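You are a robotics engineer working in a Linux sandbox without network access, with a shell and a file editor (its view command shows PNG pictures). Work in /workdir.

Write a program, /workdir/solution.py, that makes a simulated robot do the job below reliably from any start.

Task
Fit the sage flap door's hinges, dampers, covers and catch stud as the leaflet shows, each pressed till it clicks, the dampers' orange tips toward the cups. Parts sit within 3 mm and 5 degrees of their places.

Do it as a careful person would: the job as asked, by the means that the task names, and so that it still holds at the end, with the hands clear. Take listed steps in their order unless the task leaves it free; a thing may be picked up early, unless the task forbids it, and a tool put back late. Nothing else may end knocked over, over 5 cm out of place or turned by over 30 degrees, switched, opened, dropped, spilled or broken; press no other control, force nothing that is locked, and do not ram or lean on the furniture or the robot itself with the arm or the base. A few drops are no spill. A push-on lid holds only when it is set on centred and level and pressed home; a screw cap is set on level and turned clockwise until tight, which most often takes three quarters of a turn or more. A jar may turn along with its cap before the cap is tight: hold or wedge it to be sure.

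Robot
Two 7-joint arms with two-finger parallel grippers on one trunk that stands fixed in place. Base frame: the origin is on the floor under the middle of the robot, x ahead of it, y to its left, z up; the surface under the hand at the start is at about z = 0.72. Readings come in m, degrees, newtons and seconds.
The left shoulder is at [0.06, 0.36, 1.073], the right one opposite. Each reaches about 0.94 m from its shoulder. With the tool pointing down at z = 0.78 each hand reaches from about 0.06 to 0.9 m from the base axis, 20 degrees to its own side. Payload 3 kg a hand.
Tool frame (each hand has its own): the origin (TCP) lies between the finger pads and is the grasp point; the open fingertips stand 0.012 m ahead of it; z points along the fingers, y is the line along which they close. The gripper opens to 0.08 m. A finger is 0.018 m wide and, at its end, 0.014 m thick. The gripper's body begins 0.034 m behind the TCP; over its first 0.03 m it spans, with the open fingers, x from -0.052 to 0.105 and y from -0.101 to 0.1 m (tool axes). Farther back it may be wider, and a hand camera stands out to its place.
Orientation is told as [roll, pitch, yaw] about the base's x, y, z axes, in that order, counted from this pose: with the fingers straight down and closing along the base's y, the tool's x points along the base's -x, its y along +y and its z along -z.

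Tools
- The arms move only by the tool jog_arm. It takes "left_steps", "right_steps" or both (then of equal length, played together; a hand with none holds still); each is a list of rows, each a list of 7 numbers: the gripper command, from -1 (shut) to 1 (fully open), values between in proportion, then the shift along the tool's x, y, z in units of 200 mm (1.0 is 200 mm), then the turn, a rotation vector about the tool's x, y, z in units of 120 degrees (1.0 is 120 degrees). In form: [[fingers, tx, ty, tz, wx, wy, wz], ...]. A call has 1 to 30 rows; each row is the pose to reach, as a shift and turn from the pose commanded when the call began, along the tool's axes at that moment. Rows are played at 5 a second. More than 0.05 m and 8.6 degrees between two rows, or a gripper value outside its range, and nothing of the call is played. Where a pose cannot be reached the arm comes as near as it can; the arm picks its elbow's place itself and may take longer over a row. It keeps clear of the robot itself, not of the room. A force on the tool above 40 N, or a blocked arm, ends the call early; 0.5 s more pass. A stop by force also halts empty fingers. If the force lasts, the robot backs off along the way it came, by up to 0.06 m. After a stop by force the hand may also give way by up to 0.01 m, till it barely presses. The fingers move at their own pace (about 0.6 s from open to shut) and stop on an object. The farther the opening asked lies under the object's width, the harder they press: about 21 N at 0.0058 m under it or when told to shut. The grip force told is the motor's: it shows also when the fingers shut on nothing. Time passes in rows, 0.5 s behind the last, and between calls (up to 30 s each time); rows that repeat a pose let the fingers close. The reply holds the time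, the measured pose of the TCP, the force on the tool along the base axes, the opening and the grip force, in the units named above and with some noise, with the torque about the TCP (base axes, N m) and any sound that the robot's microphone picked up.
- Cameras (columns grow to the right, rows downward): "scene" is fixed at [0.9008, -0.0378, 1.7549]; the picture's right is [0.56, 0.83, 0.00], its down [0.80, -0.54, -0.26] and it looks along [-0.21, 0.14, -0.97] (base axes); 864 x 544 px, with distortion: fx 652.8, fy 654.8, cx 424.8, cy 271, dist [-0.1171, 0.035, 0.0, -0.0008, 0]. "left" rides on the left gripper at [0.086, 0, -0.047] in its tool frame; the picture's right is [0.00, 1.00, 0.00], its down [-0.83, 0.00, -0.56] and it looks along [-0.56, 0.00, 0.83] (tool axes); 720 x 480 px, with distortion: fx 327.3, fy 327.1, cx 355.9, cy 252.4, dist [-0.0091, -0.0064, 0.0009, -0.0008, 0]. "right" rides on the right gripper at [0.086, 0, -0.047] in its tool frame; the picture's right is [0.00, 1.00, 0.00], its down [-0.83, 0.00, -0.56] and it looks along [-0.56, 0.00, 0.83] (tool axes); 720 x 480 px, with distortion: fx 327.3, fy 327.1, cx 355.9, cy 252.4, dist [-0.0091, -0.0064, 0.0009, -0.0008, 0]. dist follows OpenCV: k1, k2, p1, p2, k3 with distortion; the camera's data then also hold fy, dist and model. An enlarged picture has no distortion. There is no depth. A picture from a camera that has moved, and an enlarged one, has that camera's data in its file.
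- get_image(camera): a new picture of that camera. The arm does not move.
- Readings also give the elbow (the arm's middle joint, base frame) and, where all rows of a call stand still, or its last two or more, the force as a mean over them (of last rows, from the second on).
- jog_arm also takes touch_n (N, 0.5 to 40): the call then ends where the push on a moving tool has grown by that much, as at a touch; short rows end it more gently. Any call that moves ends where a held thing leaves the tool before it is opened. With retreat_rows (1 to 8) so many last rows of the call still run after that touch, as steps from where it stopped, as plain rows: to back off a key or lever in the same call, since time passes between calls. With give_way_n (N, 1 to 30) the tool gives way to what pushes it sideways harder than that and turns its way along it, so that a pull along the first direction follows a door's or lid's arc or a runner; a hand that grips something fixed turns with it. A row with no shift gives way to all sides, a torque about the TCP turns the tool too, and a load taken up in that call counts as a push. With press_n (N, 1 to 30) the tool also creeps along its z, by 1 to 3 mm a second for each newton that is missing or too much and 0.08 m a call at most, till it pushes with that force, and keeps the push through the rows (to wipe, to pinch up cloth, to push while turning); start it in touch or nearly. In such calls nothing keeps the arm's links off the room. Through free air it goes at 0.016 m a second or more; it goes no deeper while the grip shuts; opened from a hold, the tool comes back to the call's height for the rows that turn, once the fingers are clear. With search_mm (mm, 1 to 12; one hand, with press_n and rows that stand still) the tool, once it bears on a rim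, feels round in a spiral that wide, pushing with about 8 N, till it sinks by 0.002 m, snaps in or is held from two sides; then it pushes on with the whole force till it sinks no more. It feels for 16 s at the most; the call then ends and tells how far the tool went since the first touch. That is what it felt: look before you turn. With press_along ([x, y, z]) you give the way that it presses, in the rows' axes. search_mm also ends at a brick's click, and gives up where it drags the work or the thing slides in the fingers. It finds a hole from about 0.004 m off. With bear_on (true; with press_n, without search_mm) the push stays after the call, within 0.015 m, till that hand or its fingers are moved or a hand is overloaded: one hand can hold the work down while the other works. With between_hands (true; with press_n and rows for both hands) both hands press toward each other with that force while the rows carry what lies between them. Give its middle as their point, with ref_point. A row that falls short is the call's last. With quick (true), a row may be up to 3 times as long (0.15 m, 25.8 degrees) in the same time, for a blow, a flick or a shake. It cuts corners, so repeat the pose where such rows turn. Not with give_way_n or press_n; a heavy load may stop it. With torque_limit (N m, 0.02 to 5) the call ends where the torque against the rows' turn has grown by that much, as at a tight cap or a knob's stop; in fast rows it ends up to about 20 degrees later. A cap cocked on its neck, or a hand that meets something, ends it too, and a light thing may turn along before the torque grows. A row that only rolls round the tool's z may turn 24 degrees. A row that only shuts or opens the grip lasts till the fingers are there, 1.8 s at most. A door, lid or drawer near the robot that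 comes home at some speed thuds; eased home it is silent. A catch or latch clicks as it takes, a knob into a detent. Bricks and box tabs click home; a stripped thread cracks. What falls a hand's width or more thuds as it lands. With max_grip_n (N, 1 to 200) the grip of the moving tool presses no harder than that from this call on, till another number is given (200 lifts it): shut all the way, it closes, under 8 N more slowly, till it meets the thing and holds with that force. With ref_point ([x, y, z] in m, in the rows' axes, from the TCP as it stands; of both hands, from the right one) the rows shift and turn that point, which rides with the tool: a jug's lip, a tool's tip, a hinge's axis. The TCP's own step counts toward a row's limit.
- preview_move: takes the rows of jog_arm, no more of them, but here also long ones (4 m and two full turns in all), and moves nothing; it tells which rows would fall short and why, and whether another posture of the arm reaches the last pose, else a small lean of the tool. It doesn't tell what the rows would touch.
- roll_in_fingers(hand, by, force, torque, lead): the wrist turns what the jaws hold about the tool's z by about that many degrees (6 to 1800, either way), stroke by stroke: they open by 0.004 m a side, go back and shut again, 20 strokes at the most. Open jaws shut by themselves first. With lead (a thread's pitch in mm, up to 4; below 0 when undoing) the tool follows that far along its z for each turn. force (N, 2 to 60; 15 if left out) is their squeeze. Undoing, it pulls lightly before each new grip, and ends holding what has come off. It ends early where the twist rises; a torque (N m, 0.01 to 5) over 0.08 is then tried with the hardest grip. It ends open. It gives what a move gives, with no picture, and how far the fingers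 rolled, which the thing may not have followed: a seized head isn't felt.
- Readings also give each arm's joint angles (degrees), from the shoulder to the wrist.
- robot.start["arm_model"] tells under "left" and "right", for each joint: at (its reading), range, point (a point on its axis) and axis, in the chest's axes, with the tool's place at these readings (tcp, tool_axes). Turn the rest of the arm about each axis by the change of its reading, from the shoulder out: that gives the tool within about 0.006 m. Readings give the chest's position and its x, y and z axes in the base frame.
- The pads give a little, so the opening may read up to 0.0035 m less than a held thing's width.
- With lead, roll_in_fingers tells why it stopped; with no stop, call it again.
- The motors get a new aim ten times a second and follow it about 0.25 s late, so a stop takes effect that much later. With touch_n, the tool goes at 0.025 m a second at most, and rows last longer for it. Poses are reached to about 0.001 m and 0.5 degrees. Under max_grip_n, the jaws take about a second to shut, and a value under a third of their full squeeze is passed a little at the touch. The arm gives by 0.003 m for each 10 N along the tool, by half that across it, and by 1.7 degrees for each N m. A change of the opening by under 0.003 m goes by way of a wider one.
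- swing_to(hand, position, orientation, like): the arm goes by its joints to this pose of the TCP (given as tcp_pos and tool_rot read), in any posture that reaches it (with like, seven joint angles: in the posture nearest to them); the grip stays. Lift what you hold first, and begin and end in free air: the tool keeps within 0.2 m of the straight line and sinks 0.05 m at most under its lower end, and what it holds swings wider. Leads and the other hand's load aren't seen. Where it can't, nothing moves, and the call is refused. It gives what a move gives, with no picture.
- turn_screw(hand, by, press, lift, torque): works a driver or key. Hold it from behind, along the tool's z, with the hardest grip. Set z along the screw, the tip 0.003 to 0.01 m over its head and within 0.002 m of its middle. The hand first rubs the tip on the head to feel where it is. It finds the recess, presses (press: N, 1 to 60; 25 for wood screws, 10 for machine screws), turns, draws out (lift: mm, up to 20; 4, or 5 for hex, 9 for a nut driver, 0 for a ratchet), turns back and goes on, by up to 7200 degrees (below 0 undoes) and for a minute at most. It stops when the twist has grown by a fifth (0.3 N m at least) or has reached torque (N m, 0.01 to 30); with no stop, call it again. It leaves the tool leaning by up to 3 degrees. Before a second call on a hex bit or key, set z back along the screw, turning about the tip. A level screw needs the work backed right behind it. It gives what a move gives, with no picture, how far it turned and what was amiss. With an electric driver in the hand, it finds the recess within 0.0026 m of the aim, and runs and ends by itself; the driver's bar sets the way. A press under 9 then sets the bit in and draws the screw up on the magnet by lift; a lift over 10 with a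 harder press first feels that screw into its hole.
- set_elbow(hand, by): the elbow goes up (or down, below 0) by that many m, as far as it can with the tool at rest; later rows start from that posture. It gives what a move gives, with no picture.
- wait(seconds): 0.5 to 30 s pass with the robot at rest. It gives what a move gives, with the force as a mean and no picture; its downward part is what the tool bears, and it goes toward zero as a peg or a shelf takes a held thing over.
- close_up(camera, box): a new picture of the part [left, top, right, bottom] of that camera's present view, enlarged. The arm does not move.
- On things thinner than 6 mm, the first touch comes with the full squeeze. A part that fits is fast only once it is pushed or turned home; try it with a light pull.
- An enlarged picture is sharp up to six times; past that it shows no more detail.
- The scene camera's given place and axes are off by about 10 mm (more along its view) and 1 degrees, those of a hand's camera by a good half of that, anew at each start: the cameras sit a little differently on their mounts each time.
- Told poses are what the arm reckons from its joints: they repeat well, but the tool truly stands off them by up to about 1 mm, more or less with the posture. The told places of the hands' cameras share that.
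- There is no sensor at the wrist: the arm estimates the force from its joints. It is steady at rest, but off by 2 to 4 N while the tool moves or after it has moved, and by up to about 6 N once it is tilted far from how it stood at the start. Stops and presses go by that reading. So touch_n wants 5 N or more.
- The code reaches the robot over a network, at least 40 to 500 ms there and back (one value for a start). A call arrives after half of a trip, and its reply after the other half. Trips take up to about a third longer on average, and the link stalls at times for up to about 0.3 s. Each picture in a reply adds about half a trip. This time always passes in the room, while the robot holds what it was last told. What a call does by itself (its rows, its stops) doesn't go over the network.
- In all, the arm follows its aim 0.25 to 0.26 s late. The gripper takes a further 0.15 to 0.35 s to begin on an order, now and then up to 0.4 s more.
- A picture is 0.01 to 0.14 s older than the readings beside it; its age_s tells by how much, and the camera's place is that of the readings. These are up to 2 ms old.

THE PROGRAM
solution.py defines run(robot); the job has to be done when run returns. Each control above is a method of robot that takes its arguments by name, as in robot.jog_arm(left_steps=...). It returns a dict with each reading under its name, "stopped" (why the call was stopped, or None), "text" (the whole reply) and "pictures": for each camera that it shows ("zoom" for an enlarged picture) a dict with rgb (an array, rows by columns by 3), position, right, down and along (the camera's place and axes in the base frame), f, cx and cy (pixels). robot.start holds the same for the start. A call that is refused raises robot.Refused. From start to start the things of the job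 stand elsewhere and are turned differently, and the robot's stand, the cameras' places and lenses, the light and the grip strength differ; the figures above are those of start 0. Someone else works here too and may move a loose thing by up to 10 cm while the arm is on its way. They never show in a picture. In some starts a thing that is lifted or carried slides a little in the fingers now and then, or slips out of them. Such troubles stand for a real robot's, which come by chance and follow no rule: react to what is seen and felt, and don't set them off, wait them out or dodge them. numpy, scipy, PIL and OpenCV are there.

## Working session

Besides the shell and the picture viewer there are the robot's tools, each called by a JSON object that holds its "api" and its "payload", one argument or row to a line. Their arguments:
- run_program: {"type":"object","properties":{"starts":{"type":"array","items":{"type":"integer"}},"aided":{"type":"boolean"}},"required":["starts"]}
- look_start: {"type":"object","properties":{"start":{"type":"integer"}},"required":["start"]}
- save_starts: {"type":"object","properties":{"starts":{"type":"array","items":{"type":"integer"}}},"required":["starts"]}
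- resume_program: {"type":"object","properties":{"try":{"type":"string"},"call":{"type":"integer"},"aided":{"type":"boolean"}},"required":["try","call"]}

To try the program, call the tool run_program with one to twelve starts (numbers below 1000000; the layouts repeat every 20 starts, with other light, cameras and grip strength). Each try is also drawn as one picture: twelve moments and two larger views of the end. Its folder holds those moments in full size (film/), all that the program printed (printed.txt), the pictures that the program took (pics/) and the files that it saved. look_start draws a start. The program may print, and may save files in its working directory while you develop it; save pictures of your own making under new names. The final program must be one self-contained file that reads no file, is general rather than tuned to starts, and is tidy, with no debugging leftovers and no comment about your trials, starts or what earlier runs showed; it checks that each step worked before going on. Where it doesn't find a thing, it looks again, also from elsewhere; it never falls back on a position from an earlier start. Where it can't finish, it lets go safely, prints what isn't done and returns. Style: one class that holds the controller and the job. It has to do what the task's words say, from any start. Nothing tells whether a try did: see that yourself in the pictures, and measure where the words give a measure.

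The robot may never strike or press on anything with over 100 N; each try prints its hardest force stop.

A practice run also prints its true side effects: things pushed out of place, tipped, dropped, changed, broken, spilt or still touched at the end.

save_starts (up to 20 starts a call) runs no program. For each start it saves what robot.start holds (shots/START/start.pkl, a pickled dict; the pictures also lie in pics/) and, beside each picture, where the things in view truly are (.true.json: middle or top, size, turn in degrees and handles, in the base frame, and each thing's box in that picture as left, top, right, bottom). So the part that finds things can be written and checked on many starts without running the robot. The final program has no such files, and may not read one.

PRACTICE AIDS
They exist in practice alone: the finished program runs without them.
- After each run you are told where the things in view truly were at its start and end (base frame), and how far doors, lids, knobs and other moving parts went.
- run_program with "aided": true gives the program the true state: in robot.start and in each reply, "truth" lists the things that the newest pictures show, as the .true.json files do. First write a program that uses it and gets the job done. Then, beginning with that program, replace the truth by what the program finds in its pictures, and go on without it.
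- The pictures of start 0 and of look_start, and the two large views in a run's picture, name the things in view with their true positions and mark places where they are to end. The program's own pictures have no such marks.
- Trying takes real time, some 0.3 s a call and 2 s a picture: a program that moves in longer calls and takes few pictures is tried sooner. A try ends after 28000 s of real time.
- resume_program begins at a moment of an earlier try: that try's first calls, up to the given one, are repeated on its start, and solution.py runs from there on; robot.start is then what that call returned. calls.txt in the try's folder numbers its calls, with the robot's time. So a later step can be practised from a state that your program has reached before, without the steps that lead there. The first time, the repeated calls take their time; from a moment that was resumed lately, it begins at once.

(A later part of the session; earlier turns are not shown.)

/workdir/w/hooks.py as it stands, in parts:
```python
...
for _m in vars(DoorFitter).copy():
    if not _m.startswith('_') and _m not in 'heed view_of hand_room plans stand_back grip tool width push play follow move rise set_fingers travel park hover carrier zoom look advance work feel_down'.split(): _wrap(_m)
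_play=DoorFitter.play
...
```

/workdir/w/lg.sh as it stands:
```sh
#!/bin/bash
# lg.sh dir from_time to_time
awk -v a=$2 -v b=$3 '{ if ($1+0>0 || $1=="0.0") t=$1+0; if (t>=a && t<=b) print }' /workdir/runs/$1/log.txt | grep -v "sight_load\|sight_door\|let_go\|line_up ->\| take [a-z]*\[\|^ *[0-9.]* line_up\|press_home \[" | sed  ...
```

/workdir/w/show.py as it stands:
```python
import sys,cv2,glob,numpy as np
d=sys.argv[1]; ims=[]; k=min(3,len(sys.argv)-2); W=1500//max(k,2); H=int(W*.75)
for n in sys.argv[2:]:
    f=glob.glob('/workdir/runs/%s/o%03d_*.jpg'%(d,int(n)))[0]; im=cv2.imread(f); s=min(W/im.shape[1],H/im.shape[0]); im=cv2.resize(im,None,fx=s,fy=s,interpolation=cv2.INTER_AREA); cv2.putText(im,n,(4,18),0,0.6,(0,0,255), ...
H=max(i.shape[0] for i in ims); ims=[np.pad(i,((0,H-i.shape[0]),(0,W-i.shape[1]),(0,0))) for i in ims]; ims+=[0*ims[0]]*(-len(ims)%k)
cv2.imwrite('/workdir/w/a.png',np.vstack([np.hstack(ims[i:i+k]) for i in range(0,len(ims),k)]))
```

{"api": "run_program", "payload": {
  "starts": [208,210,215,217,218,219,200,202]
}}

```text
start 208: the program ran to its end; ended at 621 s after 308 calls; force stops 0; side effects: none; picture: runs/036_start208/film.png
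truly, at the start (base frame, m): sage flap door middle [0.646, 0.141, 0.731], turned -48.0 degrees; press-in hinge middle [0.393, 0.259, 0.746], turned -45.0 degrees; soft-close damper middle [0.455, 0.131, 0.731], turned 109.0 degrees; arm cover middle [0.391, 0.119, 0.727], turned -128.0 degrees; press-in hinge middle [0.485, 0.351, 0.746], turned -45.0 degrees; soft-close damper middle [0.29, 0.181, 0.731], turned -171.0 degrees; arm cover middle [0.497, 0.072, 0.727], turned -6.0 degrees; catch stud middle [0.576, 0.424, 0.73], turned -126.0 degrees; flap door leaflet middle [0.841, 0.34, 0.794], turned -47.0 degrees
truly, at the end (base frame, m): sage flap door middle [0.646, 0.14, 0.731], turned -48.0 degrees; press-in hinge middle [0.642, 0.292, 0.749], turned -48.0 degrees; soft-close damper middle [0.632, 0.283, 0.768], turned -48.0 degrees; arm cover middle [0.816, 0.14, 0.762], turned -47.0 degrees; press-in hinge middle [0.797, 0.122, 0.749], turned -48.0 degrees; soft-close damper middle [0.786, 0.113, 0.768], turned -48.0 degrees; arm cover middle [0.662, 0.31, 0.762], turned -48.0 degrees; catch stud middle [0.6, 0.099, 0.741], turned -113.0 degrees
493 DROP cover Setback: the cover slipped out of the fingers.
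All parts are fitted.
clicks 7 real 689s cpu 115s

start 210: the program ran to its end; ended at 893 s after 490 calls; force stops 0; side effects: none; picture: runs/036_start210/film.png
truly, at the start (base frame, m): sage flap door middle [0.755, -0.095, 0.731], turned 134.0 degrees; press-in hinge middle [0.464, 0.046, 0.746], turned -45.0 degrees; soft-close damper middle [0.487, -0.04, 0.731], turned 107.0 degrees; arm cover middle [0.365, -0.041, 0.727], turned -38.0 degrees; press-in hinge middle [0.605, 0.115, 0.744], turned 5.0 degrees; soft-close damper middle [0.688, -0.24, 0.731], turned 114.0 degrees; arm cover middle [0.547, -0.157, 0.727], turned -108.0 degrees; catch stud middle [0.457, -0.13, 0.73], turned -160.0 degrees; flap door leaflet middle [0.922, 0.19, 0.794], turned -41.0 degrees
truly, at the end (base frame, m): sage flap door middle [0.754, -0.093, 0.731], turned 133.0 degrees; press-in hinge middle [0.76, -0.245, 0.749], turned 134.0 degrees; soft-close damper middle [0.77, -0.235, 0.768], turned 133.0 degrees; arm cover middle [0.584, -0.095, 0.762], turned -47.0 degrees; press-in hinge middle [0.603, -0.077, 0.749], turned 134.0 degrees; soft-close damper middle [0.613, -0.068, 0.768], turned 133.0 degrees; arm cover middle [0.741, -0.263, 0.762], turned -46.0 degrees; catch stud middle [0.799, -0.05, 0.741], turned -159.0 degrees
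Setback: the damper isn't where it was seen.
430 DROP damper Setback: the damper slipped out of the fingers.
Setback: the damper slipped out of the fingers.
808 DROP stud Setback: the stud slipped out of the fingers.
All parts are fitted.
clicks 7 real 1012s cpu 199s

start 215: the program ran to its end; ended at 1013 s after 463 calls; force stops 0; side effects: none; picture: runs/036_start215/film.png
truly, at the start (base frame, m): sage flap door middle [0.613, -0.042, 0.731], turned -51.0 degrees; press-in hinge middle [0.393, 0.117, 0.746], turned -45.0 degrees; soft-close damper middle [0.489, -0.167, 0.731], turned -151.0 degrees; arm cover middle [0.553, -0.195, 0.727], turned 149.0 degrees; press-in hinge middle [0.485, 0.209, 0.746], turned -45.0 degrees; soft-close damper middle [0.414, -0.052, 0.731], turned -123.0 degrees; arm cover middle [0.571, -0.249, 0.727], turned 29.0 degrees; catch stud middle [0.28, 0.06, 0.73], turned -75.0 degrees; flap door leaflet middle [0.852, 0.174, 0.794], turned -44.0 degrees
truly, at the end (base frame, m): sage flap door middle [0.613, -0.042, 0.731], turned -51.0 degrees; press-in hinge middle [0.763, -0.068, 0.749], turned -51.0 degrees; soft-close damper middle [0.752, -0.077, 0.768], turned -50.0 degrees; arm cover middle [0.638, 0.127, 0.762], turned 129.0 degrees; press-in hinge middle [0.617, 0.11, 0.749], turned -51.0 degrees; soft-close damper middle [0.607, 0.101, 0.768], turned -50.0 degrees; arm cover middle [0.783, -0.051, 0.762], turned -50.0 degrees; catch stud middle [0.565, -0.081, 0.741], turned -67.0 degrees
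273 DROP hinge Setback: the hinge slipped out of the fingers.
438 DROP hinge Setback: the hinge slipped out of the fingers.
544 DROP hinge Setback: the hinge slipped out of the fingers.
All parts are fitted.
clicks 7 real 1269s cpu 361s

start 217: the program ran to its end; ended at 919 s after 447 calls; force stops 0; side effects: none; picture: runs/036_start217/film.png
truly, at the start (base frame, m): sage flap door middle [0.498, -0.154, 0.731], turned 90.0 degrees; press-in hinge middle [0.411, 0.155, 0.746], turned -90.0 degrees; soft-close damper middle [0.299, 0.031, 0.731], turned -98.0 degrees; arm cover middle [0.362, 0.075, 0.727], turned 172.0 degrees; press-in hinge middle [0.268, 0.12, 0.733], turned 170.0 degrees; soft-close damper middle [0.358, -0.079, 0.731], turned 3.0 degrees; arm cover middle [0.274, -0.11, 0.727], turned 14.0 degrees; catch stud middle [0.313, 0.21, 0.73], turned 140.0 degrees; surge cartridge middle [0.535, -0.495, 0.732], turned -90.0 degrees; yellow socket breaker middle [0.664, -0.505, 0.761], turned -90.0 degrees; flap door leaflet middle [0.831, -0.17, 0.794], turned -92.0 degrees; black leakage switch middle [0.775, -0.44, 0.761], turned -90.0 degrees; green light breaker middle [0.664, -0.555, 0.761], turned -90.0 degrees; green earth bar middle [0.523, -0.58, 0.731], turned -90.0 degrees
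truly, at the end (base frame, m): sage flap door middle [0.497, -0.154, 0.731], turned 90.0 degrees; press-in hinge middle [0.398, -0.269, 0.749], turned 90.0 degrees; soft-close damper middle [0.412, -0.039, 0.768], turned 90.0 degrees; arm cover middle [0.372, -0.039, 0.762], turned 90.0 degrees; press-in hinge middle [0.398, -0.039, 0.749], turned 90.0 degrees; soft-close damper middle [0.412, -0.269, 0.768], turned 90.0 degrees; arm cover middle [0.372, -0.269, 0.762], turned 90.0 degrees; catch stud middle [0.559, -0.154, 0.741], turned 110.0 degrees; blue neutral bar middle [0.523, -0.68, 0.731], turned -90.0 degrees; green earth bar middle [0.523, -0.58, 0.731], turned -90.0 degrees
395 DROP damper Setback: the damper slipped out of the fingers.
Setback: the damper slipped out of the fingers.
All parts are fitted.
clicks 7 real 903s cpu 145s

start 218: the program ran to its end; ended at 2784 s after 1029 calls; force stops 0; side effects: none; picture: runs/036_start218/film.png
truly, at the start (base frame, m): sage flap door middle [0.727, 0.064, 0.731], turned -45.0 degrees; press-in hinge middle [0.464, 0.188, 0.746], turned -45.0 degrees; soft-close damper middle [0.56, -0.06, 0.731], turned 43.0 degrees; arm cover middle [0.5, 0.024, 0.727], turned 46.0 degrees; press-in hinge middle [0.556, 0.28, 0.746], turned -45.0 degrees; soft-close damper middle [0.42, 0.056, 0.731], turned 82.0 degrees; arm cover middle [0.816, -0.181, 0.727], turned -22.0 degrees; catch stud middle [0.623, 0.262, 0.732], turned -60.0 degrees; flap door leaflet middle [0.904, 0.326, 0.794], turned -29.0 degrees
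truly, at the end (base frame, m): sage flap door middle [0.652, 0.009, 0.731], turned -72.0 degrees; press-in hinge middle [0.71, 0.15, 0.749], turned -71.0 degrees; soft-close damper middle [0.571, 0.061, 0.752], turned -72.0 degrees; arm cover middle [0.5, 0.024, 0.727], turned 46.0 degrees; press-in hinge middle [0.785, -0.07, 0.74], turned -75.0 degrees; soft-close damper middle [0.42, 0.056, 0.731], turned 82.0 degrees; arm cover middle [0.694, -0.212, 0.727], turned -2.0 degrees; catch stud middle [0.623, 0.262, 0.732], turned -60.0 degrees
562 DROP hinge Setback: the hinge slipped out of the fingers.
Setback: the hinge can't be taken.
Setback: the hinge can't be taken.
Setback: the hinge can't be taken.
Setback: the hinge can't be taken.
Setback: the hinge can't be taken.
Setback: the hinge can't be taken.
Setback: the hinge can't be taken.
Setback: the hinge can't be taken.
Setback: the hinge can't be taken.
Setback: the hinge can't be taken.
Setback: the hinge can't be taken.
Setback: the hinge can't be taken.
Setback: the hinge can't be taken.
Setback: the hinge can't be taken.
Setback: the hinge can't be taken.
Setback: the hinge can't be taken.
Setback: the hinge can't be taken.
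Setback: the hinge can't be taken.
Setback: the hinge can't be taken.
Setback: the hinge can't be taken.
Setback: the hinge can't be taken.
Setback: the hinge can't be taken.
Setback: the hinge can't be taken.
Setback: the hinge can't be taken.
Setback: the hinge can't be taken.
Setback: the hinge can't be taken.
Setback: the hinge can't be taken.
Setback: the hinge can't be taken.
Setback: the hinge can't be taken.
Setback: the hinge can't be taken.
Setback: the hinge can't be taken.
Setback: the hinge can't be taken.
Not done: hinge 2, damper 1, damper 2, cover 1, cover 2, stud.
clicks 1 real 2576s cpu 1006s

start 219: the program ran to its end; ended at 607 s after 320 calls; force stops 0; side effects: none; picture: runs/036_start219/film.png
truly, at the start (base frame, m): sage flap door middle [0.631, 0.012, 0.731], turned -48.0 degrees; press-in hinge middle [0.358, 0.153, 0.746], turned -45.0 degrees; soft-close damper middle [0.494, -0.133, 0.731], turned -129.0 degrees; arm cover middle [0.512, -0.067, 0.727], turned -70.0 degrees; press-in hinge middle [0.45, 0.244, 0.746], turned -45.0 degrees; soft-close damper middle [0.374, -0.015, 0.731], turned -109.0 degrees; arm cover middle [0.582, -0.21, 0.727], turned 142.0 degrees; catch stud middle [0.458, -0.024, 0.73], turned -151.0 degrees; flap door leaflet middle [0.881, 0.215, 0.794], turned -53.0 degrees
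truly, at the end (base frame, m): sage flap door middle [0.631, 0.012, 0.731], turned -48.0 degrees; press-in hinge middle [0.627, 0.164, 0.749], turned -48.0 degrees; soft-close damper middle [0.771, -0.016, 0.768], turned -48.0 degrees; arm cover middle [0.647, 0.182, 0.762], turned -48.0 degrees; press-in hinge middle [0.781, -0.007, 0.749], turned -48.0 degrees; soft-close damper middle [0.617, 0.155, 0.768], turned -48.0 degrees; arm cover middle [0.801, 0.011, 0.762], turned 132.0 degrees; catch stud middle [0.584, -0.029, 0.741], turned -139.0 degrees
Setback: the damper slipped out of the fingers.
All parts are fitted.
clicks 7 real 649s cpu 112s

start 200: the program ran to its end; ended at 2507 s after 1041 calls; force stops 0; side effects: none; picture: runs/036_start200/film.png
truly, at the start (base frame, m): sage flap door middle [0.725, 0.0, 0.731], turned -41.0 degrees; press-in hinge middle [0.464, 0.117, 0.746], turned -45.0 degrees; soft-close damper middle [0.555, -0.079, 0.731], turned -133.0 degrees; arm cover middle [0.451, -0.039, 0.727], turned -19.0 degrees; press-in hinge middle [0.556, 0.209, 0.746], turned -45.0 degrees; soft-close damper middle [0.584, -0.149, 0.731], turned -127.0 degrees; arm cover middle [0.76, -0.252, 0.727], turned -15.0 degrees; catch stud middle [0.347, 0.055, 0.73], turned -108.0 degrees; flap door leaflet middle [0.938, 0.234, 0.794], turned -36.0 degrees
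truly, at the end (base frame, m): sage flap door middle [0.688, -0.03, 0.731], turned -67.0 degrees; press-in hinge middle [0.532, 0.112, 0.743], turned -57.0 degrees; soft-close damper middle [0.555, -0.079, 0.731], turned -133.0 degrees; arm cover middle [0.451, -0.039, 0.727], turned -19.0 degrees; press-in hinge middle [0.735, 0.114, 0.749], turned -68.0 degrees; soft-close damper middle [0.584, -0.149, 0.731], turned -127.0 degrees; arm cover middle [0.657, -0.108, 0.748], turned -67.0 degrees; catch stud middle [0.347, 0.055, 0.73], turned -108.0 degrees
338 DROP cover Setback: the cover slipped out of the fingers.
558 DROP hinge Setback: the hinge slipped out of the fingers.
Setback: the hinge can't be taken.
Setback: the hinge can't be taken.
Setback: the hinge can't be taken.
Setback: the hinge can't be taken.
Setback: the hinge can't be taken.
Setback: the hinge can't be taken.
Setback: the hinge can't be taken.
Setback: the hinge can't be taken.
Setback: the hinge can't be taken.
Setback: the hinge can't be taken.
Setback: the hinge can't be taken.
Setback: the hinge can't be taken.
Setback: the hinge can't be taken.
Setback: the hinge can't be taken.
Setback: the hinge can't be taken.
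Setback: the hinge can't be taken.
Setback: the hinge can't be taken.
Setback: the hinge can't be taken.
Setback: the hinge can't be taken.
Setback: the hinge can't be taken.
Setback: the hinge can't be taken.
Setback: the hinge can't be taken.
Setback: the hinge can't be taken.
Setback: the hinge can't be taken.
Setback: the hinge can't be taken.
Setback: the hinge can't be taken.
Setback: the hinge can't be taken.
Setback: the hinge can't be taken.
Setback: the hinge can't be taken.
Setback: the hinge can't be taken.
Setback: the hinge can't be taken.
Not done: hinge 2, damper 1, damper 2, cover 1, cover 2, stud.
clicks 1 real 2578s cpu 1056s

start 202: the program ran to its end; ended at 1083 s after 455 calls; force stops 0; side effects: none; picture: runs/036_start202/film.png
truly, at the start (base frame, m): sage flap door middle [0.702, -0.058, 0.731], turned -43.0 degrees; press-in hinge middle [0.383, -0.032, 0.733], turned 50.0 degrees; soft-close damper middle [0.678, -0.306, 0.731], turned 38.0 degrees; arm cover middle [0.553, -0.161, 0.727], turned -14.0 degrees; press-in hinge middle [0.52, 0.174, 0.746], turned -45.0 degrees; soft-close damper middle [0.753, -0.294, 0.731], turned -149.0 degrees; arm cover middle [0.48, -0.019, 0.729], turned 137.0 degrees; catch stud middle [0.54, -0.075, 0.73], turned -161.0 degrees; flap door leaflet middle [0.823, 0.238, 0.794], turned -41.0 degrees
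truly, at the end (base frame, m): sage flap door middle [0.672, -0.058, 0.731], turned -66.0 degrees; press-in hinge middle [0.809, -0.123, 0.749], turned -66.0 degrees; soft-close damper middle [0.703, 0.081, 0.768], turned -66.0 degrees; arm cover middle [0.74, 0.098, 0.762], turned -65.0 degrees; press-in hinge middle [0.716, 0.087, 0.749], turned -66.0 degrees; soft-close damper middle [0.796, -0.128, 0.768], turned -66.0 degrees; arm cover middle [0.833, -0.112, 0.762], turned 114.0 degrees; catch stud middle [0.615, -0.083, 0.741], turned -168.0 degrees
Setback: the hinge slipped out of the fingers.
517 DROP hinge Setback: the hinge slipped out of the fingers.
644 DROP hinge Setback: the hinge slipped out of the fingers.
All parts are fitted.
clicks 7 real 1307s cpu 370s
```

```bash
cd /workdir; w/lg.sh 036_start218 555 720 170; echo; w/lg.sh 036_start200 550 700 170
```

```text
 562.2 ## 562 DROP hinge
 564.1 play right 3 {} left [0. 0. 0.] 0.0deg z 829.1 F [0.71, -0.03, -1.36] w 0.0
 564.1 ## Setback: the hinge slipped out of the fingers.
 564.1 recover
 564.1 back_off right
 567.7 survey
 567.7 route right [250.0 -720.0 1050.0 | 180.0 0.0 135.0]
 567.7 route -> [[array([[-0.88942226, -0.3178784 , 0.32845298, 0.7497 
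 577.9 unwind right [-23, -29, -37, 145, -20, 60, -1]
 579.3 parked left [-24, -29, -36, 145, -20, 60, -2] [-0.0441, 0.3671, 1.3819]
 579.3 parked right [-24, -28, -36, 145, -19, 60, -2] [-0.042, -0.3669, 1.3832]
 579.3 fit o056_site 0.58 [652.8 9.5 738.3 | -0.3 0.1 -71.3]
 579.3 seen hinge[756.7 -78.2 743.9 | 1.2 -3.7 -72.8] 0.41
 579.3 study hinge[756.7 -78.2 743.9 | 1.2 -3.7 -72.8]
 596.4 route right [755.6 -76.7 832.1 | -162.0 0.0 -75.0]
 596.4 route -> [[array([[-0.76578468, 0.64308802, 0.00340883, 0.27487312
 608.3 route right [755.6 -76.7 832.1 | -180.0 18.0 -165.0]
 608.3 route -> [[array([[ 0.14292552, -0.94428424, 0.29647862, 0.75559864
 612.0 fit o058_hinge 0.61 [755.4 -78.0 745.3 | -24.4 -0.4 -75.3]
 612.0 study -> True
 612.0 seen cover[694.7 -210.4 731.8 | -0.3 -2.9 178.3] 0.61
 612.0 seen stud[621.7 262.2 730.0 | 0.9 0.3 -0.1] 0.56
 612.0 seen damper[577.5 62.8 749.5 | -0.4 -1.1 -71.7] 0.55
 612.0 seen cover[501.7 24.2 731.1 | 0.0 2.6 -133.5] 0.50
 612.0 seen damper[416.1 56.2 729.1 | -0.4 -0.2 82.1] 0.44
 612.0 parts o059_survey 20s door [653.1 9.7 740.8 | 0.0 0.0 -71.3] clutter 2 loose 6
 612.0 drag hinge[755.4 -78.0 745.3 | -24.4 -0.4 -75.3]
 612.0 ## Setback: the hinge can't be taken.
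 612.0 recover
 612.0 back_off right
 627.2 survey
 627.2 route right [250.0 -720.0 1050.0 | 180.0 0.0 135.0]
 627.2 route -> [[array([[-0.91726336, -0.2606158 , 0.30117658, 0.7373 
 638.2 unwind right [-23, -29, -37, 145, -20, 60, -1]
 639.6 parked left [-24, -29, -36, 145, -20, 60, -2] [-0.0448, 0.367, 1.382]
 639.6 parked right [-24, -29, -36, 145, -20, 60, -2] [-0.0451, -0.3671, 1.382]
 639.6 fit o060_site 0.58 [652.8 9.5 738.5 | -0.3 0.1 -71.3]
 639.6 seen hinge[755.6 -77.9 745.4 | -22.1 -2.1 -75.1] 0.49
 639.6 study hinge[755.6 -77.9 745.4 | -22.1 -2.1 -75.1]
 657.5 route right [755.7 -78.1 832.1 | 180.0 -18.0 15.0]
 657.5 route -> [[array([[-0.78643557, 0.61766607, 0.00277873, 0.27096958
 671.5 route right [755.7 -78.1 832.1 | -162.0 0.0 -75.0]
 671.5 route -> [[array([[ 0.9427322 , 0.14938543, 0.29822808, 0.75597906
 675.2 fit o062_hinge 0.63 [755.2 -78.2 745.3 | -24.1 -0.2 -75.3]
 675.2 study -> True
 675.2 seen stud[621.7 262.2 730.0 | 0.9 0.4 0.0] 0.62
 675.2 seen cover[694.8 -210.4 731.8 | -0.3 -3.3 178.2] 0.61
 675.2 seen damper[577.5 62.8 749.5 | -0.3 -1.1 -71.7] 0.56
 675.2 seen cover[501.7 24.1 731.1 | -0.5 2.0 -133.6] 0.52
 675.2 seen damper[416.2 56.2 729.1 | -0.5 -0.2 82.1] 0.44
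 675.2 parts o063_survey 22s door [653.2 9.7 740.8 | 0.0 0.0 -71.3] clutter 2 loose 6
 675.2 drag hinge[755.2 -78.2 745.3 | -24.1 -0.2 -75.3]
 675.2 ## Setback: the hinge can't be taken.
 675.2 recover
 675.2 back_off right
 691.4 survey
 691.4 route right [250.0 -720.0 1050.0 | 180.0 0.0 135.0]
 691.4 route -> [[array([[ 0.25713123, -0.91880091, 0.29948026, 0.7378 
 700.9 unwind right [-23, -29, -37, 145, -20, 60, -1]
 702.3 parked left [-24, -29, -36, 145, -19, 60, -2] [-0.044, 0.3669, 1.382]
 702.3 parked right [-23, -29, -37, 145, -20, 60, -1] [-0.046, -0.3681, 1.382]
 702.3 fit o064_site 0.58 [652.8 9.5 738.4 | -0.3 0.1 -71.3]
 702.3 seen hinge[755.6 -77.9 745.4 | -21.9 -1.9 -75.0] 0.49
 702.3 study hinge[755.6 -77.9 745.4 | -21.9 -1.9 -75.0]

 550.5 play left 9 {'touch_n': 8} left [0.6 0.2 0.3] 0.3deg z 759.8 F [-0.3, -0.2, -0.1] w 0.0301
 552.2 play left 3 {} left [ 0.1 -0.1 0.1] 0.0deg z 759.9 F [-0.28, -0.02, -0.25] w 0.0177
 553.6 route left [722.7 109.1 797.2 | 179.8 0.1 -157.3]
 553.6 route -> [[array([[-0.70318473, -0.7107684 , 0.01842602, 0.4524 
 557.7 ## 558 DROP hinge
 559.4 play left 3 {} left [0. 0. 0.1] 0.0deg z 828.0 F [-0.17, 0.2, -1.58] w 0.0
 559.4 ## Setback: the hinge slipped out of the fingers.
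 559.4 recover
 559.4 back_off left
 562.6 survey
 562.6 route left [250.0 720.0 1050.0 | -180.0 0.0 -135.0]
 562.6 route -> [[array([[-0.82993138, -0.55772403, 0.01256221, 0.5842 
 570.4 unwind left [-23, -29, -37, 145, -20, 60, -1]
 571.8 parked left [-24, -29, -36, 145, -20, 60, -1] [-0.0449, 0.366, 1.382]
 571.8 parked right [-24, -29, -36, 145, -20, 60, -1] [-0.046, -0.3671, 1.3822]
 571.8 fit o053_site 0.77 [688.0 -29.4 740.8 | -0.6 0.1 -67.5]
 571.8 seen hinge[534.1 188.4 738.2 | -0.7 1.5 -44.7] 0.50
 571.8 seen hinge[507.4 91.4 737.3 | -19.0 -1.6 -47.0] 0.31
 571.8 study hinge[507.4 91.4 737.3 | -19.0 -1.6 -47.0]
 592.6 route left [530.2 112.7 837.0 | 180.0 0.0 75.0]
 592.6 route -> [[array([[-0.78395211, -0.62081791, 0.00205493, 0.27851706
 603.3 route left [530.2 112.7 837.0 | 180.0 0.0 -15.0]
 603.3 route -> [[array([[ 0.37186383, 0.928271 , 0.00549909, 0.53029616
 606.8 fit o055_hinge 0.60 [509.9 90.2 749.7 | -30.0 41.8 -56.6]
 606.8 study -> True
 606.8 seen cover[450.7 -38.2 731.1 | -1.9 -3.1 -18.3] 0.69
 606.8 seen stud[346.3 56.6 728.0 | -0.8 1.2 0.2] 0.63
 606.8 seen damper[559.2 -82.0 728.8 | -2.6 -0.1 -133.9] 0.59
 606.8 seen damper[588.5 -152.3 728.9 | -1.1 -0.2 -127.6] 0.55
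 606.8 seen cover[657.0 -107.8 751.6 | -0.1 2.5 -67.0] 0.52
 606.8 parts o056_survey 32s door [688.0 -29.4 740.8 | 0.0 0.0 -67.5] clutter 1 loose 7
 606.8 fit_part hinge[533.7 187.5 738.0 | 0.2 -0.6 -45.0] hinge 1
 606.8 approach hinge[533.7 187.5 738.0 | 0.2 -0.6 -45.0] 
 623.6 route left [544.8 198.9 809.0 | -179.4 0.2 -135.0]
 623.6 route -> [[array([[ 0.98967384, -0.14332025, -0.00223655, 0.53170438
 634.0 sight_part left hinge[533.7 187.5 738.0 | 0.2 -0.6 -45.0]
 634.0 fit o057_hinge 0.56 [533.7 187.4 738.0 | 0.5 -0.2 -45.0]
 634.0 fit o058_hinge 0.56 [533.7 187.5 737.9 | 0.6 -0.1 -44.9]
 634.0 approach -> left cost -0.0 grasp [0.0 16.0 21.0 | 0.0 0.0 90.0] open 30
 639.3 play left 9 {'touch_n': 8} left [-0.2 -0.5 0.6] 0.3deg z 759.7 F [-0.1, 0.1, 0.2] w 0.0298
 641.0 play left 3 {} left [ 0. -0.1 0. ] 0.1deg z 759.7 F [-0.4, 0.43, 0.21] w 0.0177
 642.4 route left [721.7 108.8 797.4 | 180.0 -0.0 -157.4]
 642.4 route -> [[array([[-0.70336792, -0.71077372, 0.00861931, 0.5445 
 [0.67467135 0.09824082 
 645.4 fit o059_hinge 0.59 [706.9 102.6 777.1 | 0.2 0.2 -67.5]
 645.4 fit o060_hinge 0.59 [706.9 102.6 777.1 | 0.2 0.2 -67.5]
 645.4 held [15.8 0.3 20.8 | 179.9 -0.2 -89.9]
 645.4 fit o061_site 0.78 [707.0 103.0 741.2 | -0.0 -0.1 -67.2]
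 645.4 fit o062_site 0.78 [707.0 103.0 741.2 | -0.0 -0.1 -67.2]
 645.4 route left [721.6 108.9 784.1 | -179.7 0.1 -157.2]
 645.4 route -> [[array([[-0.92162876, -0.38805619, 0.00358176, 0.72156568
 [0.67440561 0.09794419 
 649.1 fit o063_hinge 0.59 [707.4 102.2 763.0 | -0.1 -0.2 -67.0]
 649.1 fit o064_hinge 0.59 [707.5 102.3 762.8 | 0.0 -0.2 -67.0]
 649.1 held [15.8 0.3 20.8 | 179.7 -0.3 -90.0]
 649.1 fit o065_site 0.77 [706.6 102.8 741.3 | 0.0 -0.1 -67.3]
 649.1 fit o066_site 0.77 [706.6 102.8 741.3 | 0.0 -0.1 -67.3]
 651.6 press_home left [721.2 108.7 762.1 | -179.5 0.3 -157.3]
 653.6 play left 5 {'touch_n': 7} left [-0.1 -0.1 2.4] 0.3deg z 762.5 F [-1.2, -0.3, 0.3] w 0.0177 heard: snap TOUCH
 654.4 press_home -> True
 657.7 confirm left hinge 1
 657.7 fit o067_hinge 0.58 [706.8 103.1 741.5 | 0.3 -0.2 -67.6]
 657.7 confirm -> True
 657.7 drag hinge[509.9 90.2 749.7 | -30.0 41.8 -56.6]
 657.7 ## Setback: the hinge can't be taken.
 657.7 recover
 657.7 back_off left
 662.6 survey
 662.6 route left [250.0 720.0 1050.0 | -180.0 0.0 -135.0]
 662.6 route -> [[array([[-0.92386687, -0.38265286, 0.00684105, 0.7208 
 671.6 unwind left [-23, -29, -37, 145, -20, 60, -1]
 672.8 parked left [-24, -29, -36, 145, -19, 60, -1] [-0.0449, 0.3671, 1.3819]
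 672.8 parked right [-24, -29, -36, 145, -20, 60, -1] [-0.046, -0.3671, 1.3822]
 672.8 fit o068_site 0.67 [688.0 -29.4 740.6 | -0.7 0.3 -67.6]
 672.8 seen hinge[509.9 91.0 749.6 | -30.7 42.8 -57.4] 0.57
 672.8 study hinge[509.9 91.0 749.6 | -30.7 42.8 -57.4]
 693.6 route left [531.9 112.3 837.0 | -180.0 0.0 -135.0]
 693.6 route -> [[array([[-0.70356159, -0.71063252, 0.00158136, 0.27908097
```

```bash
cd /workdir; export OMP_NUM_THREADS=1 OPENBLAS_NUM_THREADS=1; sed -i "s/'heed view_of hand_room/'route heed view_of hand_room/" w/hooks.py; python3 w/show.py 036_start218 57 58; cp w/a.png w/b.png; python3 w/show.py 036_start200 54 55; python3 - <<'E'
import cv2,numpy as np,glob
ims=[cv2.imread('/workdir/w/b.png'),cv2.imread('/workdir/w/a.png')]
row=[]
for d,n in (('036_start218',59),('036_start200',56)):
    im=cv2.imread(glob.glob('/workdir/runs/%s/o%03d_*.jpg'%(d,n))[0]); h=im.shape[0]; row.append(cv2.resize(im[h//5:4*h//5,h//8:7*h//8],(750,600),interpolation=cv2.INTER_AREA))
cv2.imwrite('/workdir/w/a.png',np.vstack(ims+[np.hstack(row)]))
E
```

```text
(no output)
```

View /workdir/w/a.png

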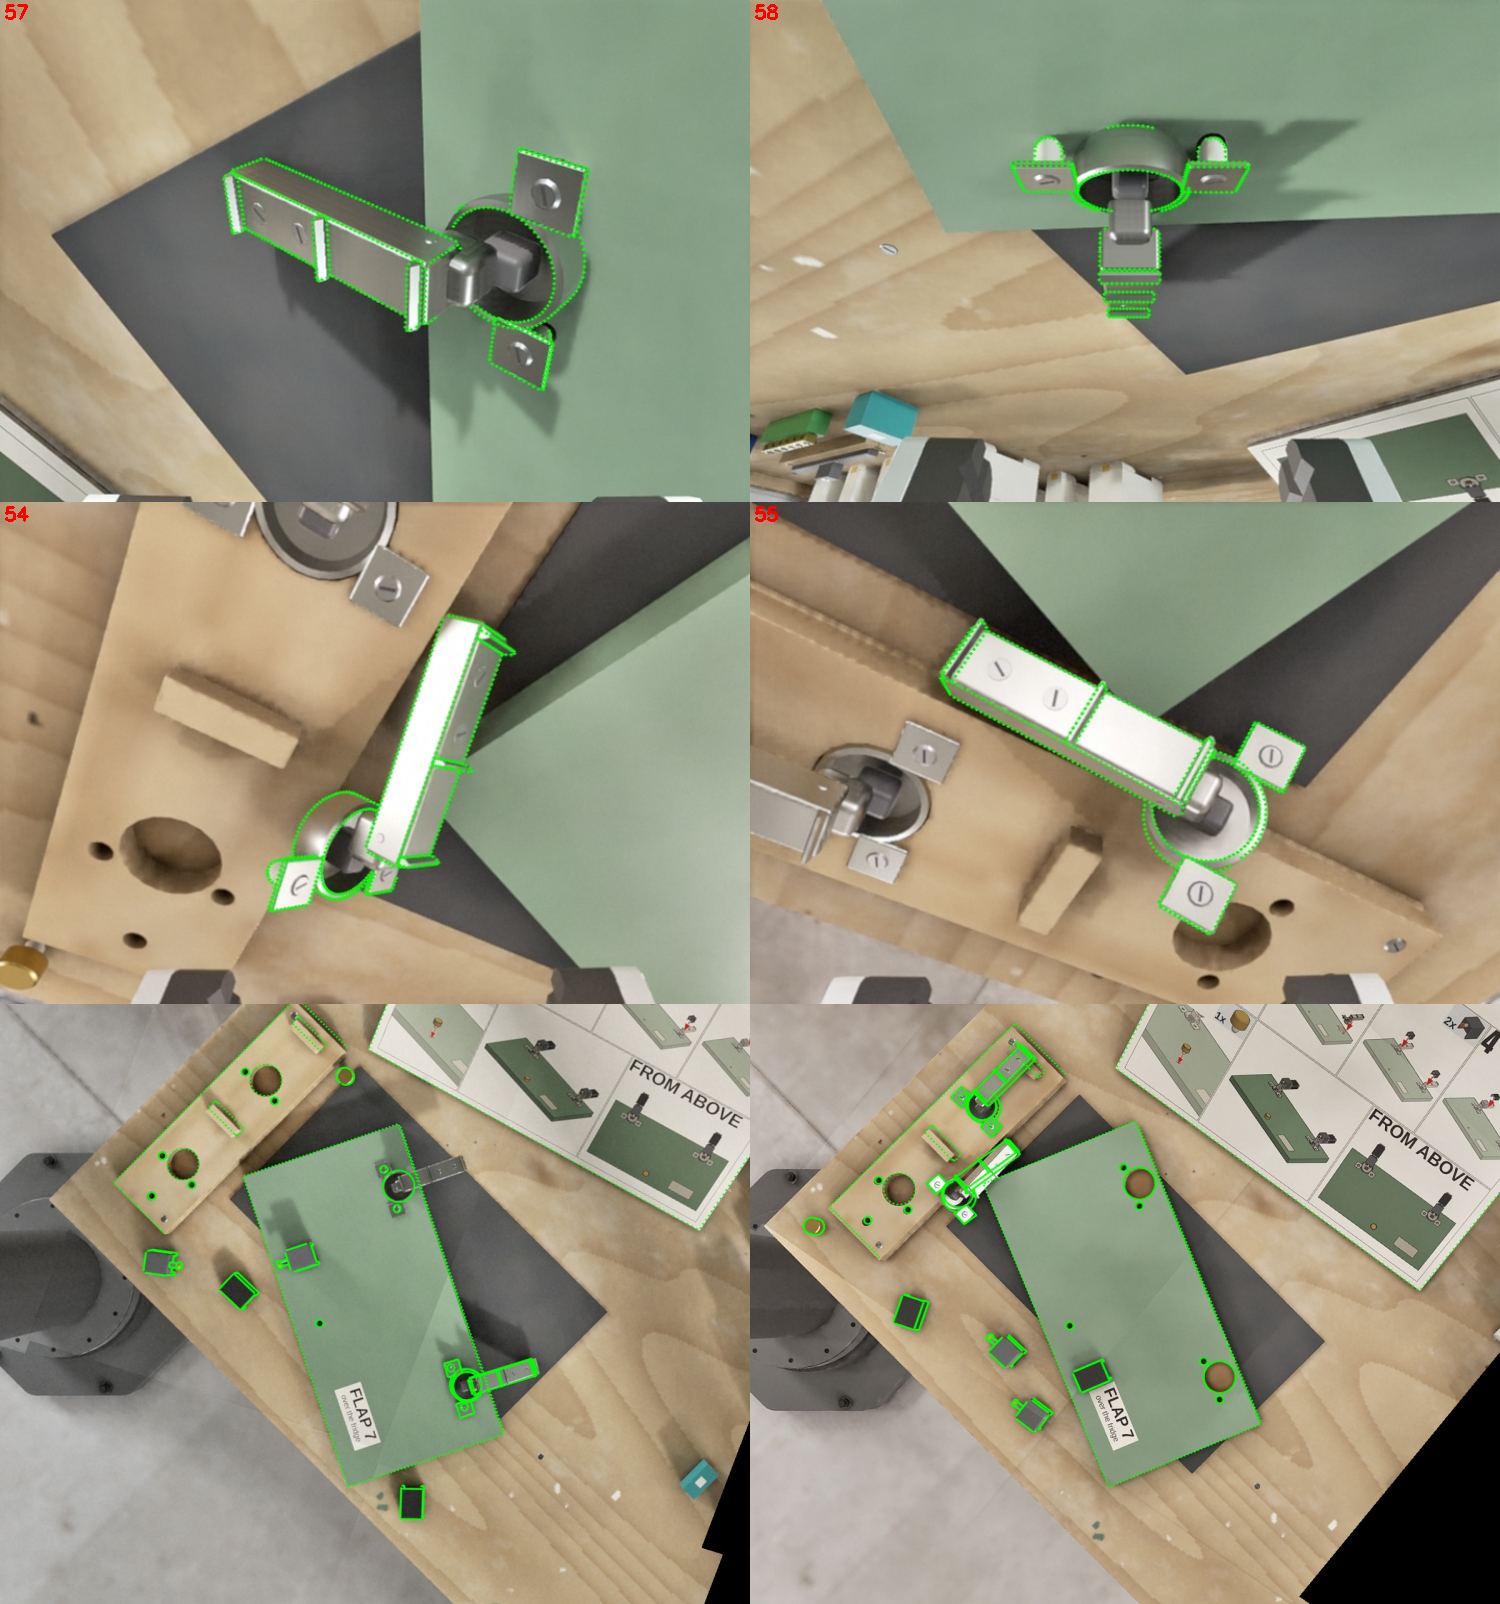

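```bash
cd /workdir; ls; wc -l src/*.py; cp -r src old/src_0740; cat src/d_arm.py
```

```text
__pycache__
build.sh
data
old
pics
runs
shots
solution.py
src
start0
w
   530 src/a_geom.py
   131 src/b_kit.py
   346 src/c_find.py
   184 src/d_arm.py
   358 src/e_plan.py
   620 src/f_job.py
  2169 total


# ---------------------------------------------------------------- the arms and their grasps

HANDS = ("left", "right")
OTHER = {"left": "right", "right": "left"}
SHOULDERS = {"left": np.array([0.06, 0.36, 1.073]), "right": np.array([0.06, -0.36, 1.073])}
SIDE = {"left": 1, "right": -1}
HAND_EYE = (0.086, 0, -0.047)
READY_JOINTS = [10, 0, 0, 135, 0, 47, 15]
PARKED_JOINTS = [-23, -29, -37, 145, -20, 60, -1]
DOWN = np.diag([-1.0, 1.0, -1.0, 1.0])


def tool_pose(position, yaw, lean=0.0):
    """Fingers down; a lean above 0 lifts the camera's side."""
    return pose(position, 0, lean, yaw) @ DOWN


def tool_at(model, angles):
    """The tool's pose in the chest's frame at these joint angles."""
    tool = pose(model["tcp"])
    tool[:3, :3] = np.transpose(model["tool_axes"])
    turns = np.radians(np.subtract(angles, model["at"]))[:, None] * model["axis"]
    for joint, turn in zip(map(pose, model["point"][::-1]), turns[::-1]):
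        tool = joint @ twist(np.r_[0, 0, 0, turn]) @ inverse(joint) @ tool
    return tool


def posture(hand, tools):
    """For tool poses, how far the arm is stretched (m), and the tool's turn against the arm's
    direction, counted the way that the wrist can make it."""
    arm = tools[..., :3, 3] - 0.207 * tools[..., :3, 2] - SHOULDERS[hand]
    x, y, z = np.moveaxis(np.einsum("...ij,...i->...j", tools[..., :3, :3], arm), -1, 0)
    return (np.hypot(np.hypot(x, y) - 0.088, z),
            wrapped(np.degrees(np.arctan2(-y, -x)), -45 * SIDE[hand]))


def strain(hand, tools):
    """The cost of reaching tool poses: near 0 where it is easy, infinite where it can't be done."""
    stretch, turn = posture(hand, tools)
    turn = np.abs(turn + 45 * SIDE[hand])
    across = norm(tools[..., :2, 3] - SHOULDERS[OTHER[hand]][:2], axis=-1)
    cost = (stretch / 2 + np.maximum(stretch - 0.66, 0) / 0.04 + np.maximum(turn - 130, 0) / 40
            + np.maximum(0.42 - across, 0) / 0.1)
    possible = (stretch < 0.703) & (stretch > 0.24) & (turn < 152) & (across > 0.34)
    return np.where(possible, cost, np.inf)


def meeting_pose(taker, bench):
    """The pose well over the bench at which a hand, with its camera on top, takes a part over."""
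    place = max(itertools.product((0.47, 0.52, 0.57), (0, 0.08, -0.08), [0.92]),
                key=lambda point: min(depth_in(bench, point), 0.13))
    return pose(place, pitch=-90) @ pose(roll=90 * SIDE[taker])


def straight(start, end, step):
    """Poses along the straight way, a step (m) apart at the most."""
    distance, angle = gap(start, end)
    count = int(max(distance / step, angle / 7)) + 1
    return [between(start, end, (k + 1) / count) for k in range(count)]


def swing(hand, start, end, step):
    """Poses along a way round the shoulder on which the wrist stays within its range."""
    def polar(tool):
        x, y, z = tool[:3, 3] - SHOULDERS[hand]
        bearing = np.degrees(np.arctan2(y, x))
        local = pose(yaw=-bearing) @ tool @ DOWN
        lean = unit(np.cross(UP, local[:3, 2])) * np.radians(tilt_of(local))
        turn = wrapped(yaw_of(twist(np.r_[0, 0, 0, -lean]) @ local), posture(hand, tool)[1])
        return np.r_[bearing, np.hypot(x, y), z, turn, lean]

    def unpolar(bearing, radius, z, turn, *lean):
        return (pose(SHOULDERS[hand], yaw=bearing) @ twist([radius, 0, z, *lean])
                @ pose(yaw=turn) @ DOWN)

    ends = polar(start), polar(end)
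    ends[1][0] = wrapped(ends[1][0], ends[0][0])
    fine = [unpolar(*values) for values in np.linspace(*ends, 9)]
    rows = 8 * max(max(np.divide(gap(a, b), (step, step * 175))) for a, b in zip(fine, fine[1:]))
    return [unpolar(*values) for values in np.linspace(*ends, int(rows) + 2)[1:]]


def finger_shape(opening):
    """Both fingers, in the tool's frame."""
    shape, inner = new_shape(), opening / MM / 2
    for side in (-1, 1):
        pad, root = (inner - 0.6, inner + 15), (inner, inner + 27)
        add_box(shape, (-9.5, 9.5), np.multiply(side, pad), (-10, 12.5), outlined=False)
        add_box(shape, (-11, 11), np.multiply(side, root), (-34, -8), outlined=False)
    return shape


@functools.cache
def hand_points(opening):
    """Points on the underside of the fingers and the gripper's body, in the tool's frame."""
    def lattice(x, y, z, spacing):
        lines = (np.linspace(a, b, int(np.ceil((b - a) / spacing)) + 1) for a, b in (x, y))
        return np.array(list(itertools.product(*lines, [z]))) * MM

    finger = np.vstack([lattice((-9, 9), (0, 14), 12, 3.5), lattice((-9, 9), (0, 15), 0, 4),
                        lattice((-10, 10), (0, 20), -10, 4), lattice((-11, 11), (0, 27), -22, 5)])
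    finger[:, 1] += opening / 2
    body = [lattice((-52, 105), (-101, 101), z, spacing) for z, spacing in ((-34, 7), (-64, 40))]
    return np.vstack([finger, finger * [1, -1, 1], *body])


def new_hold(tool, opening, cost, **more):
    """A place of the tool on a thing, in the thing's frame, with the opening on the way there."""
    return SimpleNamespace(tool=tool, opening=opening, cost=cost,
                           points=apply(tool, hand_points(opening)), **more)


def grasps_of(spots, spins, width, fits=True):
    """Grasps from above; spots hold y and z (mm) of the TCP and a cost. Only those with fits
    leave the part free to be pressed in."""
    return [new_hold(tool_pose(np.array([0, y, z + abs(lean) / 7]) * MM, spin, lean),
                     (width + slack) * MM, cost + abs(lean) / 40 + 0.7 * (slack < 12),
                     width=width * MM, fits=fits)
            for (y, z, cost), spin, lean, slack
            in itertools.product(spots, spins, (0, 10, -10, 20, -20), (12, 6))]


def grasps_round(centres, spins, width, leans=range(50, 311, 10), depths=(0, 4, 8, 11)):
    """Grasps for a part that doesn't lie the right way up; the TCP stays depth (mm) short of
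    a centre, the first of which is the best."""
    return [new_hold(tool_pose(np.multiply(centre, MM), spin, lean) @ pose(-depth * MM * UP),
                     (width + 12) * MM, depth / 8 + (centre != centres[0]), width=width * MM,
                     fits=False)
            for centre, spin, lean, depth in itertools.product(centres, spins, leans, depths)]


def grasps_askew(centre, spins, width):
    """Grasps for a part that leans to one side; the fingers roll it straight as they shut."""
    return [new_hold(pose(np.multiply(centre, MM), pitch=roll) @ tool_pose(0.006 * UP, spin, lean),
                     (width + 14) * MM, 3 + abs(lean) / 40, width=width * MM, fits=False)
            for roll, spin, lean in itertools.product((-25, 25), spins, (0, 15, -15))]


def grasps_aside(centre, spins, width, aside, lean=0):
    """Grasps with the pads' edges, aside (mm) off the centre, for a part that is hemmed in."""
    return [new_hold(tool_pose(np.multiply(centre, MM), spin, lean)
                     @ pose((side * aside * MM, 0, -abs(more) / 7 * MM), pitch=more),
                     (width + 7) * MM, 2.5 + abs(more) / 40, width=width * MM, fits=False)
            for spin, side, more in itertools.product(spins, (-1, 1), (0, 20, -20))]


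SIDEWISE, ENDWISE = (90, -90), (0, 180)
GRASPS = {
    "hinge": (grasps_of([(16, 21, 0), (16, 25, 0.6)], SIDEWISE, 17.8)
              + grasps_of([(28, 23, 0.8), (50, 24, 1.2), (14, 27.5, 2), (28, 27.5, 2),
                           (62, 27.5, 3)], SIDEWISE, 17.8, fits=False)
              + grasps_askew((0, 20, 17), SIDEWISE, 17.8)
              + grasps_round([(0, 0, -6)], ENDWISE, 34.6, range(60, 301, 10), depths=(4, 8))),
    "damper": (grasps_of([(0, 10, 0), (0, 15, 0.6)], SIDEWISE, 24.3)
               + grasps_of([(-6, 13, 1.5)], ENDWISE, 39.1, fits=False)
               + grasps_aside((0, 0, 15), SIDEWISE, 24.3, 8)
               + grasps_round([(0, 0, 5), (0, -7, 3), (0, 7, 3)], SIDEWISE, 24.3)
               + grasps_round([(0, -6, 8)], ENDWISE, 39.1, depths=(0, 4, 7, 10))),
    "cover": (grasps_of([(0, 5, 0), (0, 8.5, 0.6)], SIDEWISE, 24.3)
              + grasps_of([(0, 8.5, 1.5)], ENDWISE, 33, fits=False)
              + grasps_aside((0, 0, 8.5), SIDEWISE, 24.3, 10)
              + grasps_aside((0, 0, 8.5), ENDWISE, 33, 7)
              + grasps_round([(0, 0, -2), (0, -10, -3), (0, 10, -3)], SIDEWISE, 24.3)
              + grasps_round([(0, 0, 1), (-9, 0, -3), (9, 0, -3)], ENDWISE, 33, depths=(0, 4, 7))),
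    "stud": (grasps_of([(0, 16, 0)], SAME["stud"], 18)
             + grasps_round([(0, 0, 5.5)], SIDEWISE, 18, range(40, 131, 10))
             + grasps_round([(0, 0, 5.5)], SIDEWISE, 18, range(230, 321, 10))
             + grasps_aside((0, 0, 16), SAME["stud"], 18, 5)
             + grasps_round([(0, 0, -13)], SAME["stud"], 7.6, leans=[180], depths=[0])
             + grasps_aside((0, 0, -13), SAME["stud"], 7.6, 5, lean=180))}

# Places from which a hand's camera looks at a part: nine leans for each of 24 turns.
VIEWPOINTS = [new_hold(pose((0, 0, 0), roll, pitch, yaw) @ tool_pose(0.1 * UP, 0), 0.06,
                       (abs(roll) + abs(pitch)) / 30)
              for yaw in range(0, 360, 15) for roll in (0, 18, -18) for pitch in (0, 18, -18)]

# To slide the door, one hand pinches the wall behind a cup hole and the other forks a corner.
PINCHES = [new_hold(tool_pose((cup + [0, 18.25, 4]) * MM, spin, lean), 0.014, lean / 20, closed=0)
           for cup in CUPS for spin in (0, 180) for lean in (0, 10)]
FORKS = [new_hold(tool_pose(np.array([x * 173.6, y * 83.6, abs(lean) / 7 - 1]) * MM,
                            x * y * 45 + spin, lean), 0.048, abs(lean) / 20, closed=0.038)
         for x in (-1, 1) for y in (-1, 1) for spin in (0, 180) for lean in (0, 15, -15)]
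```

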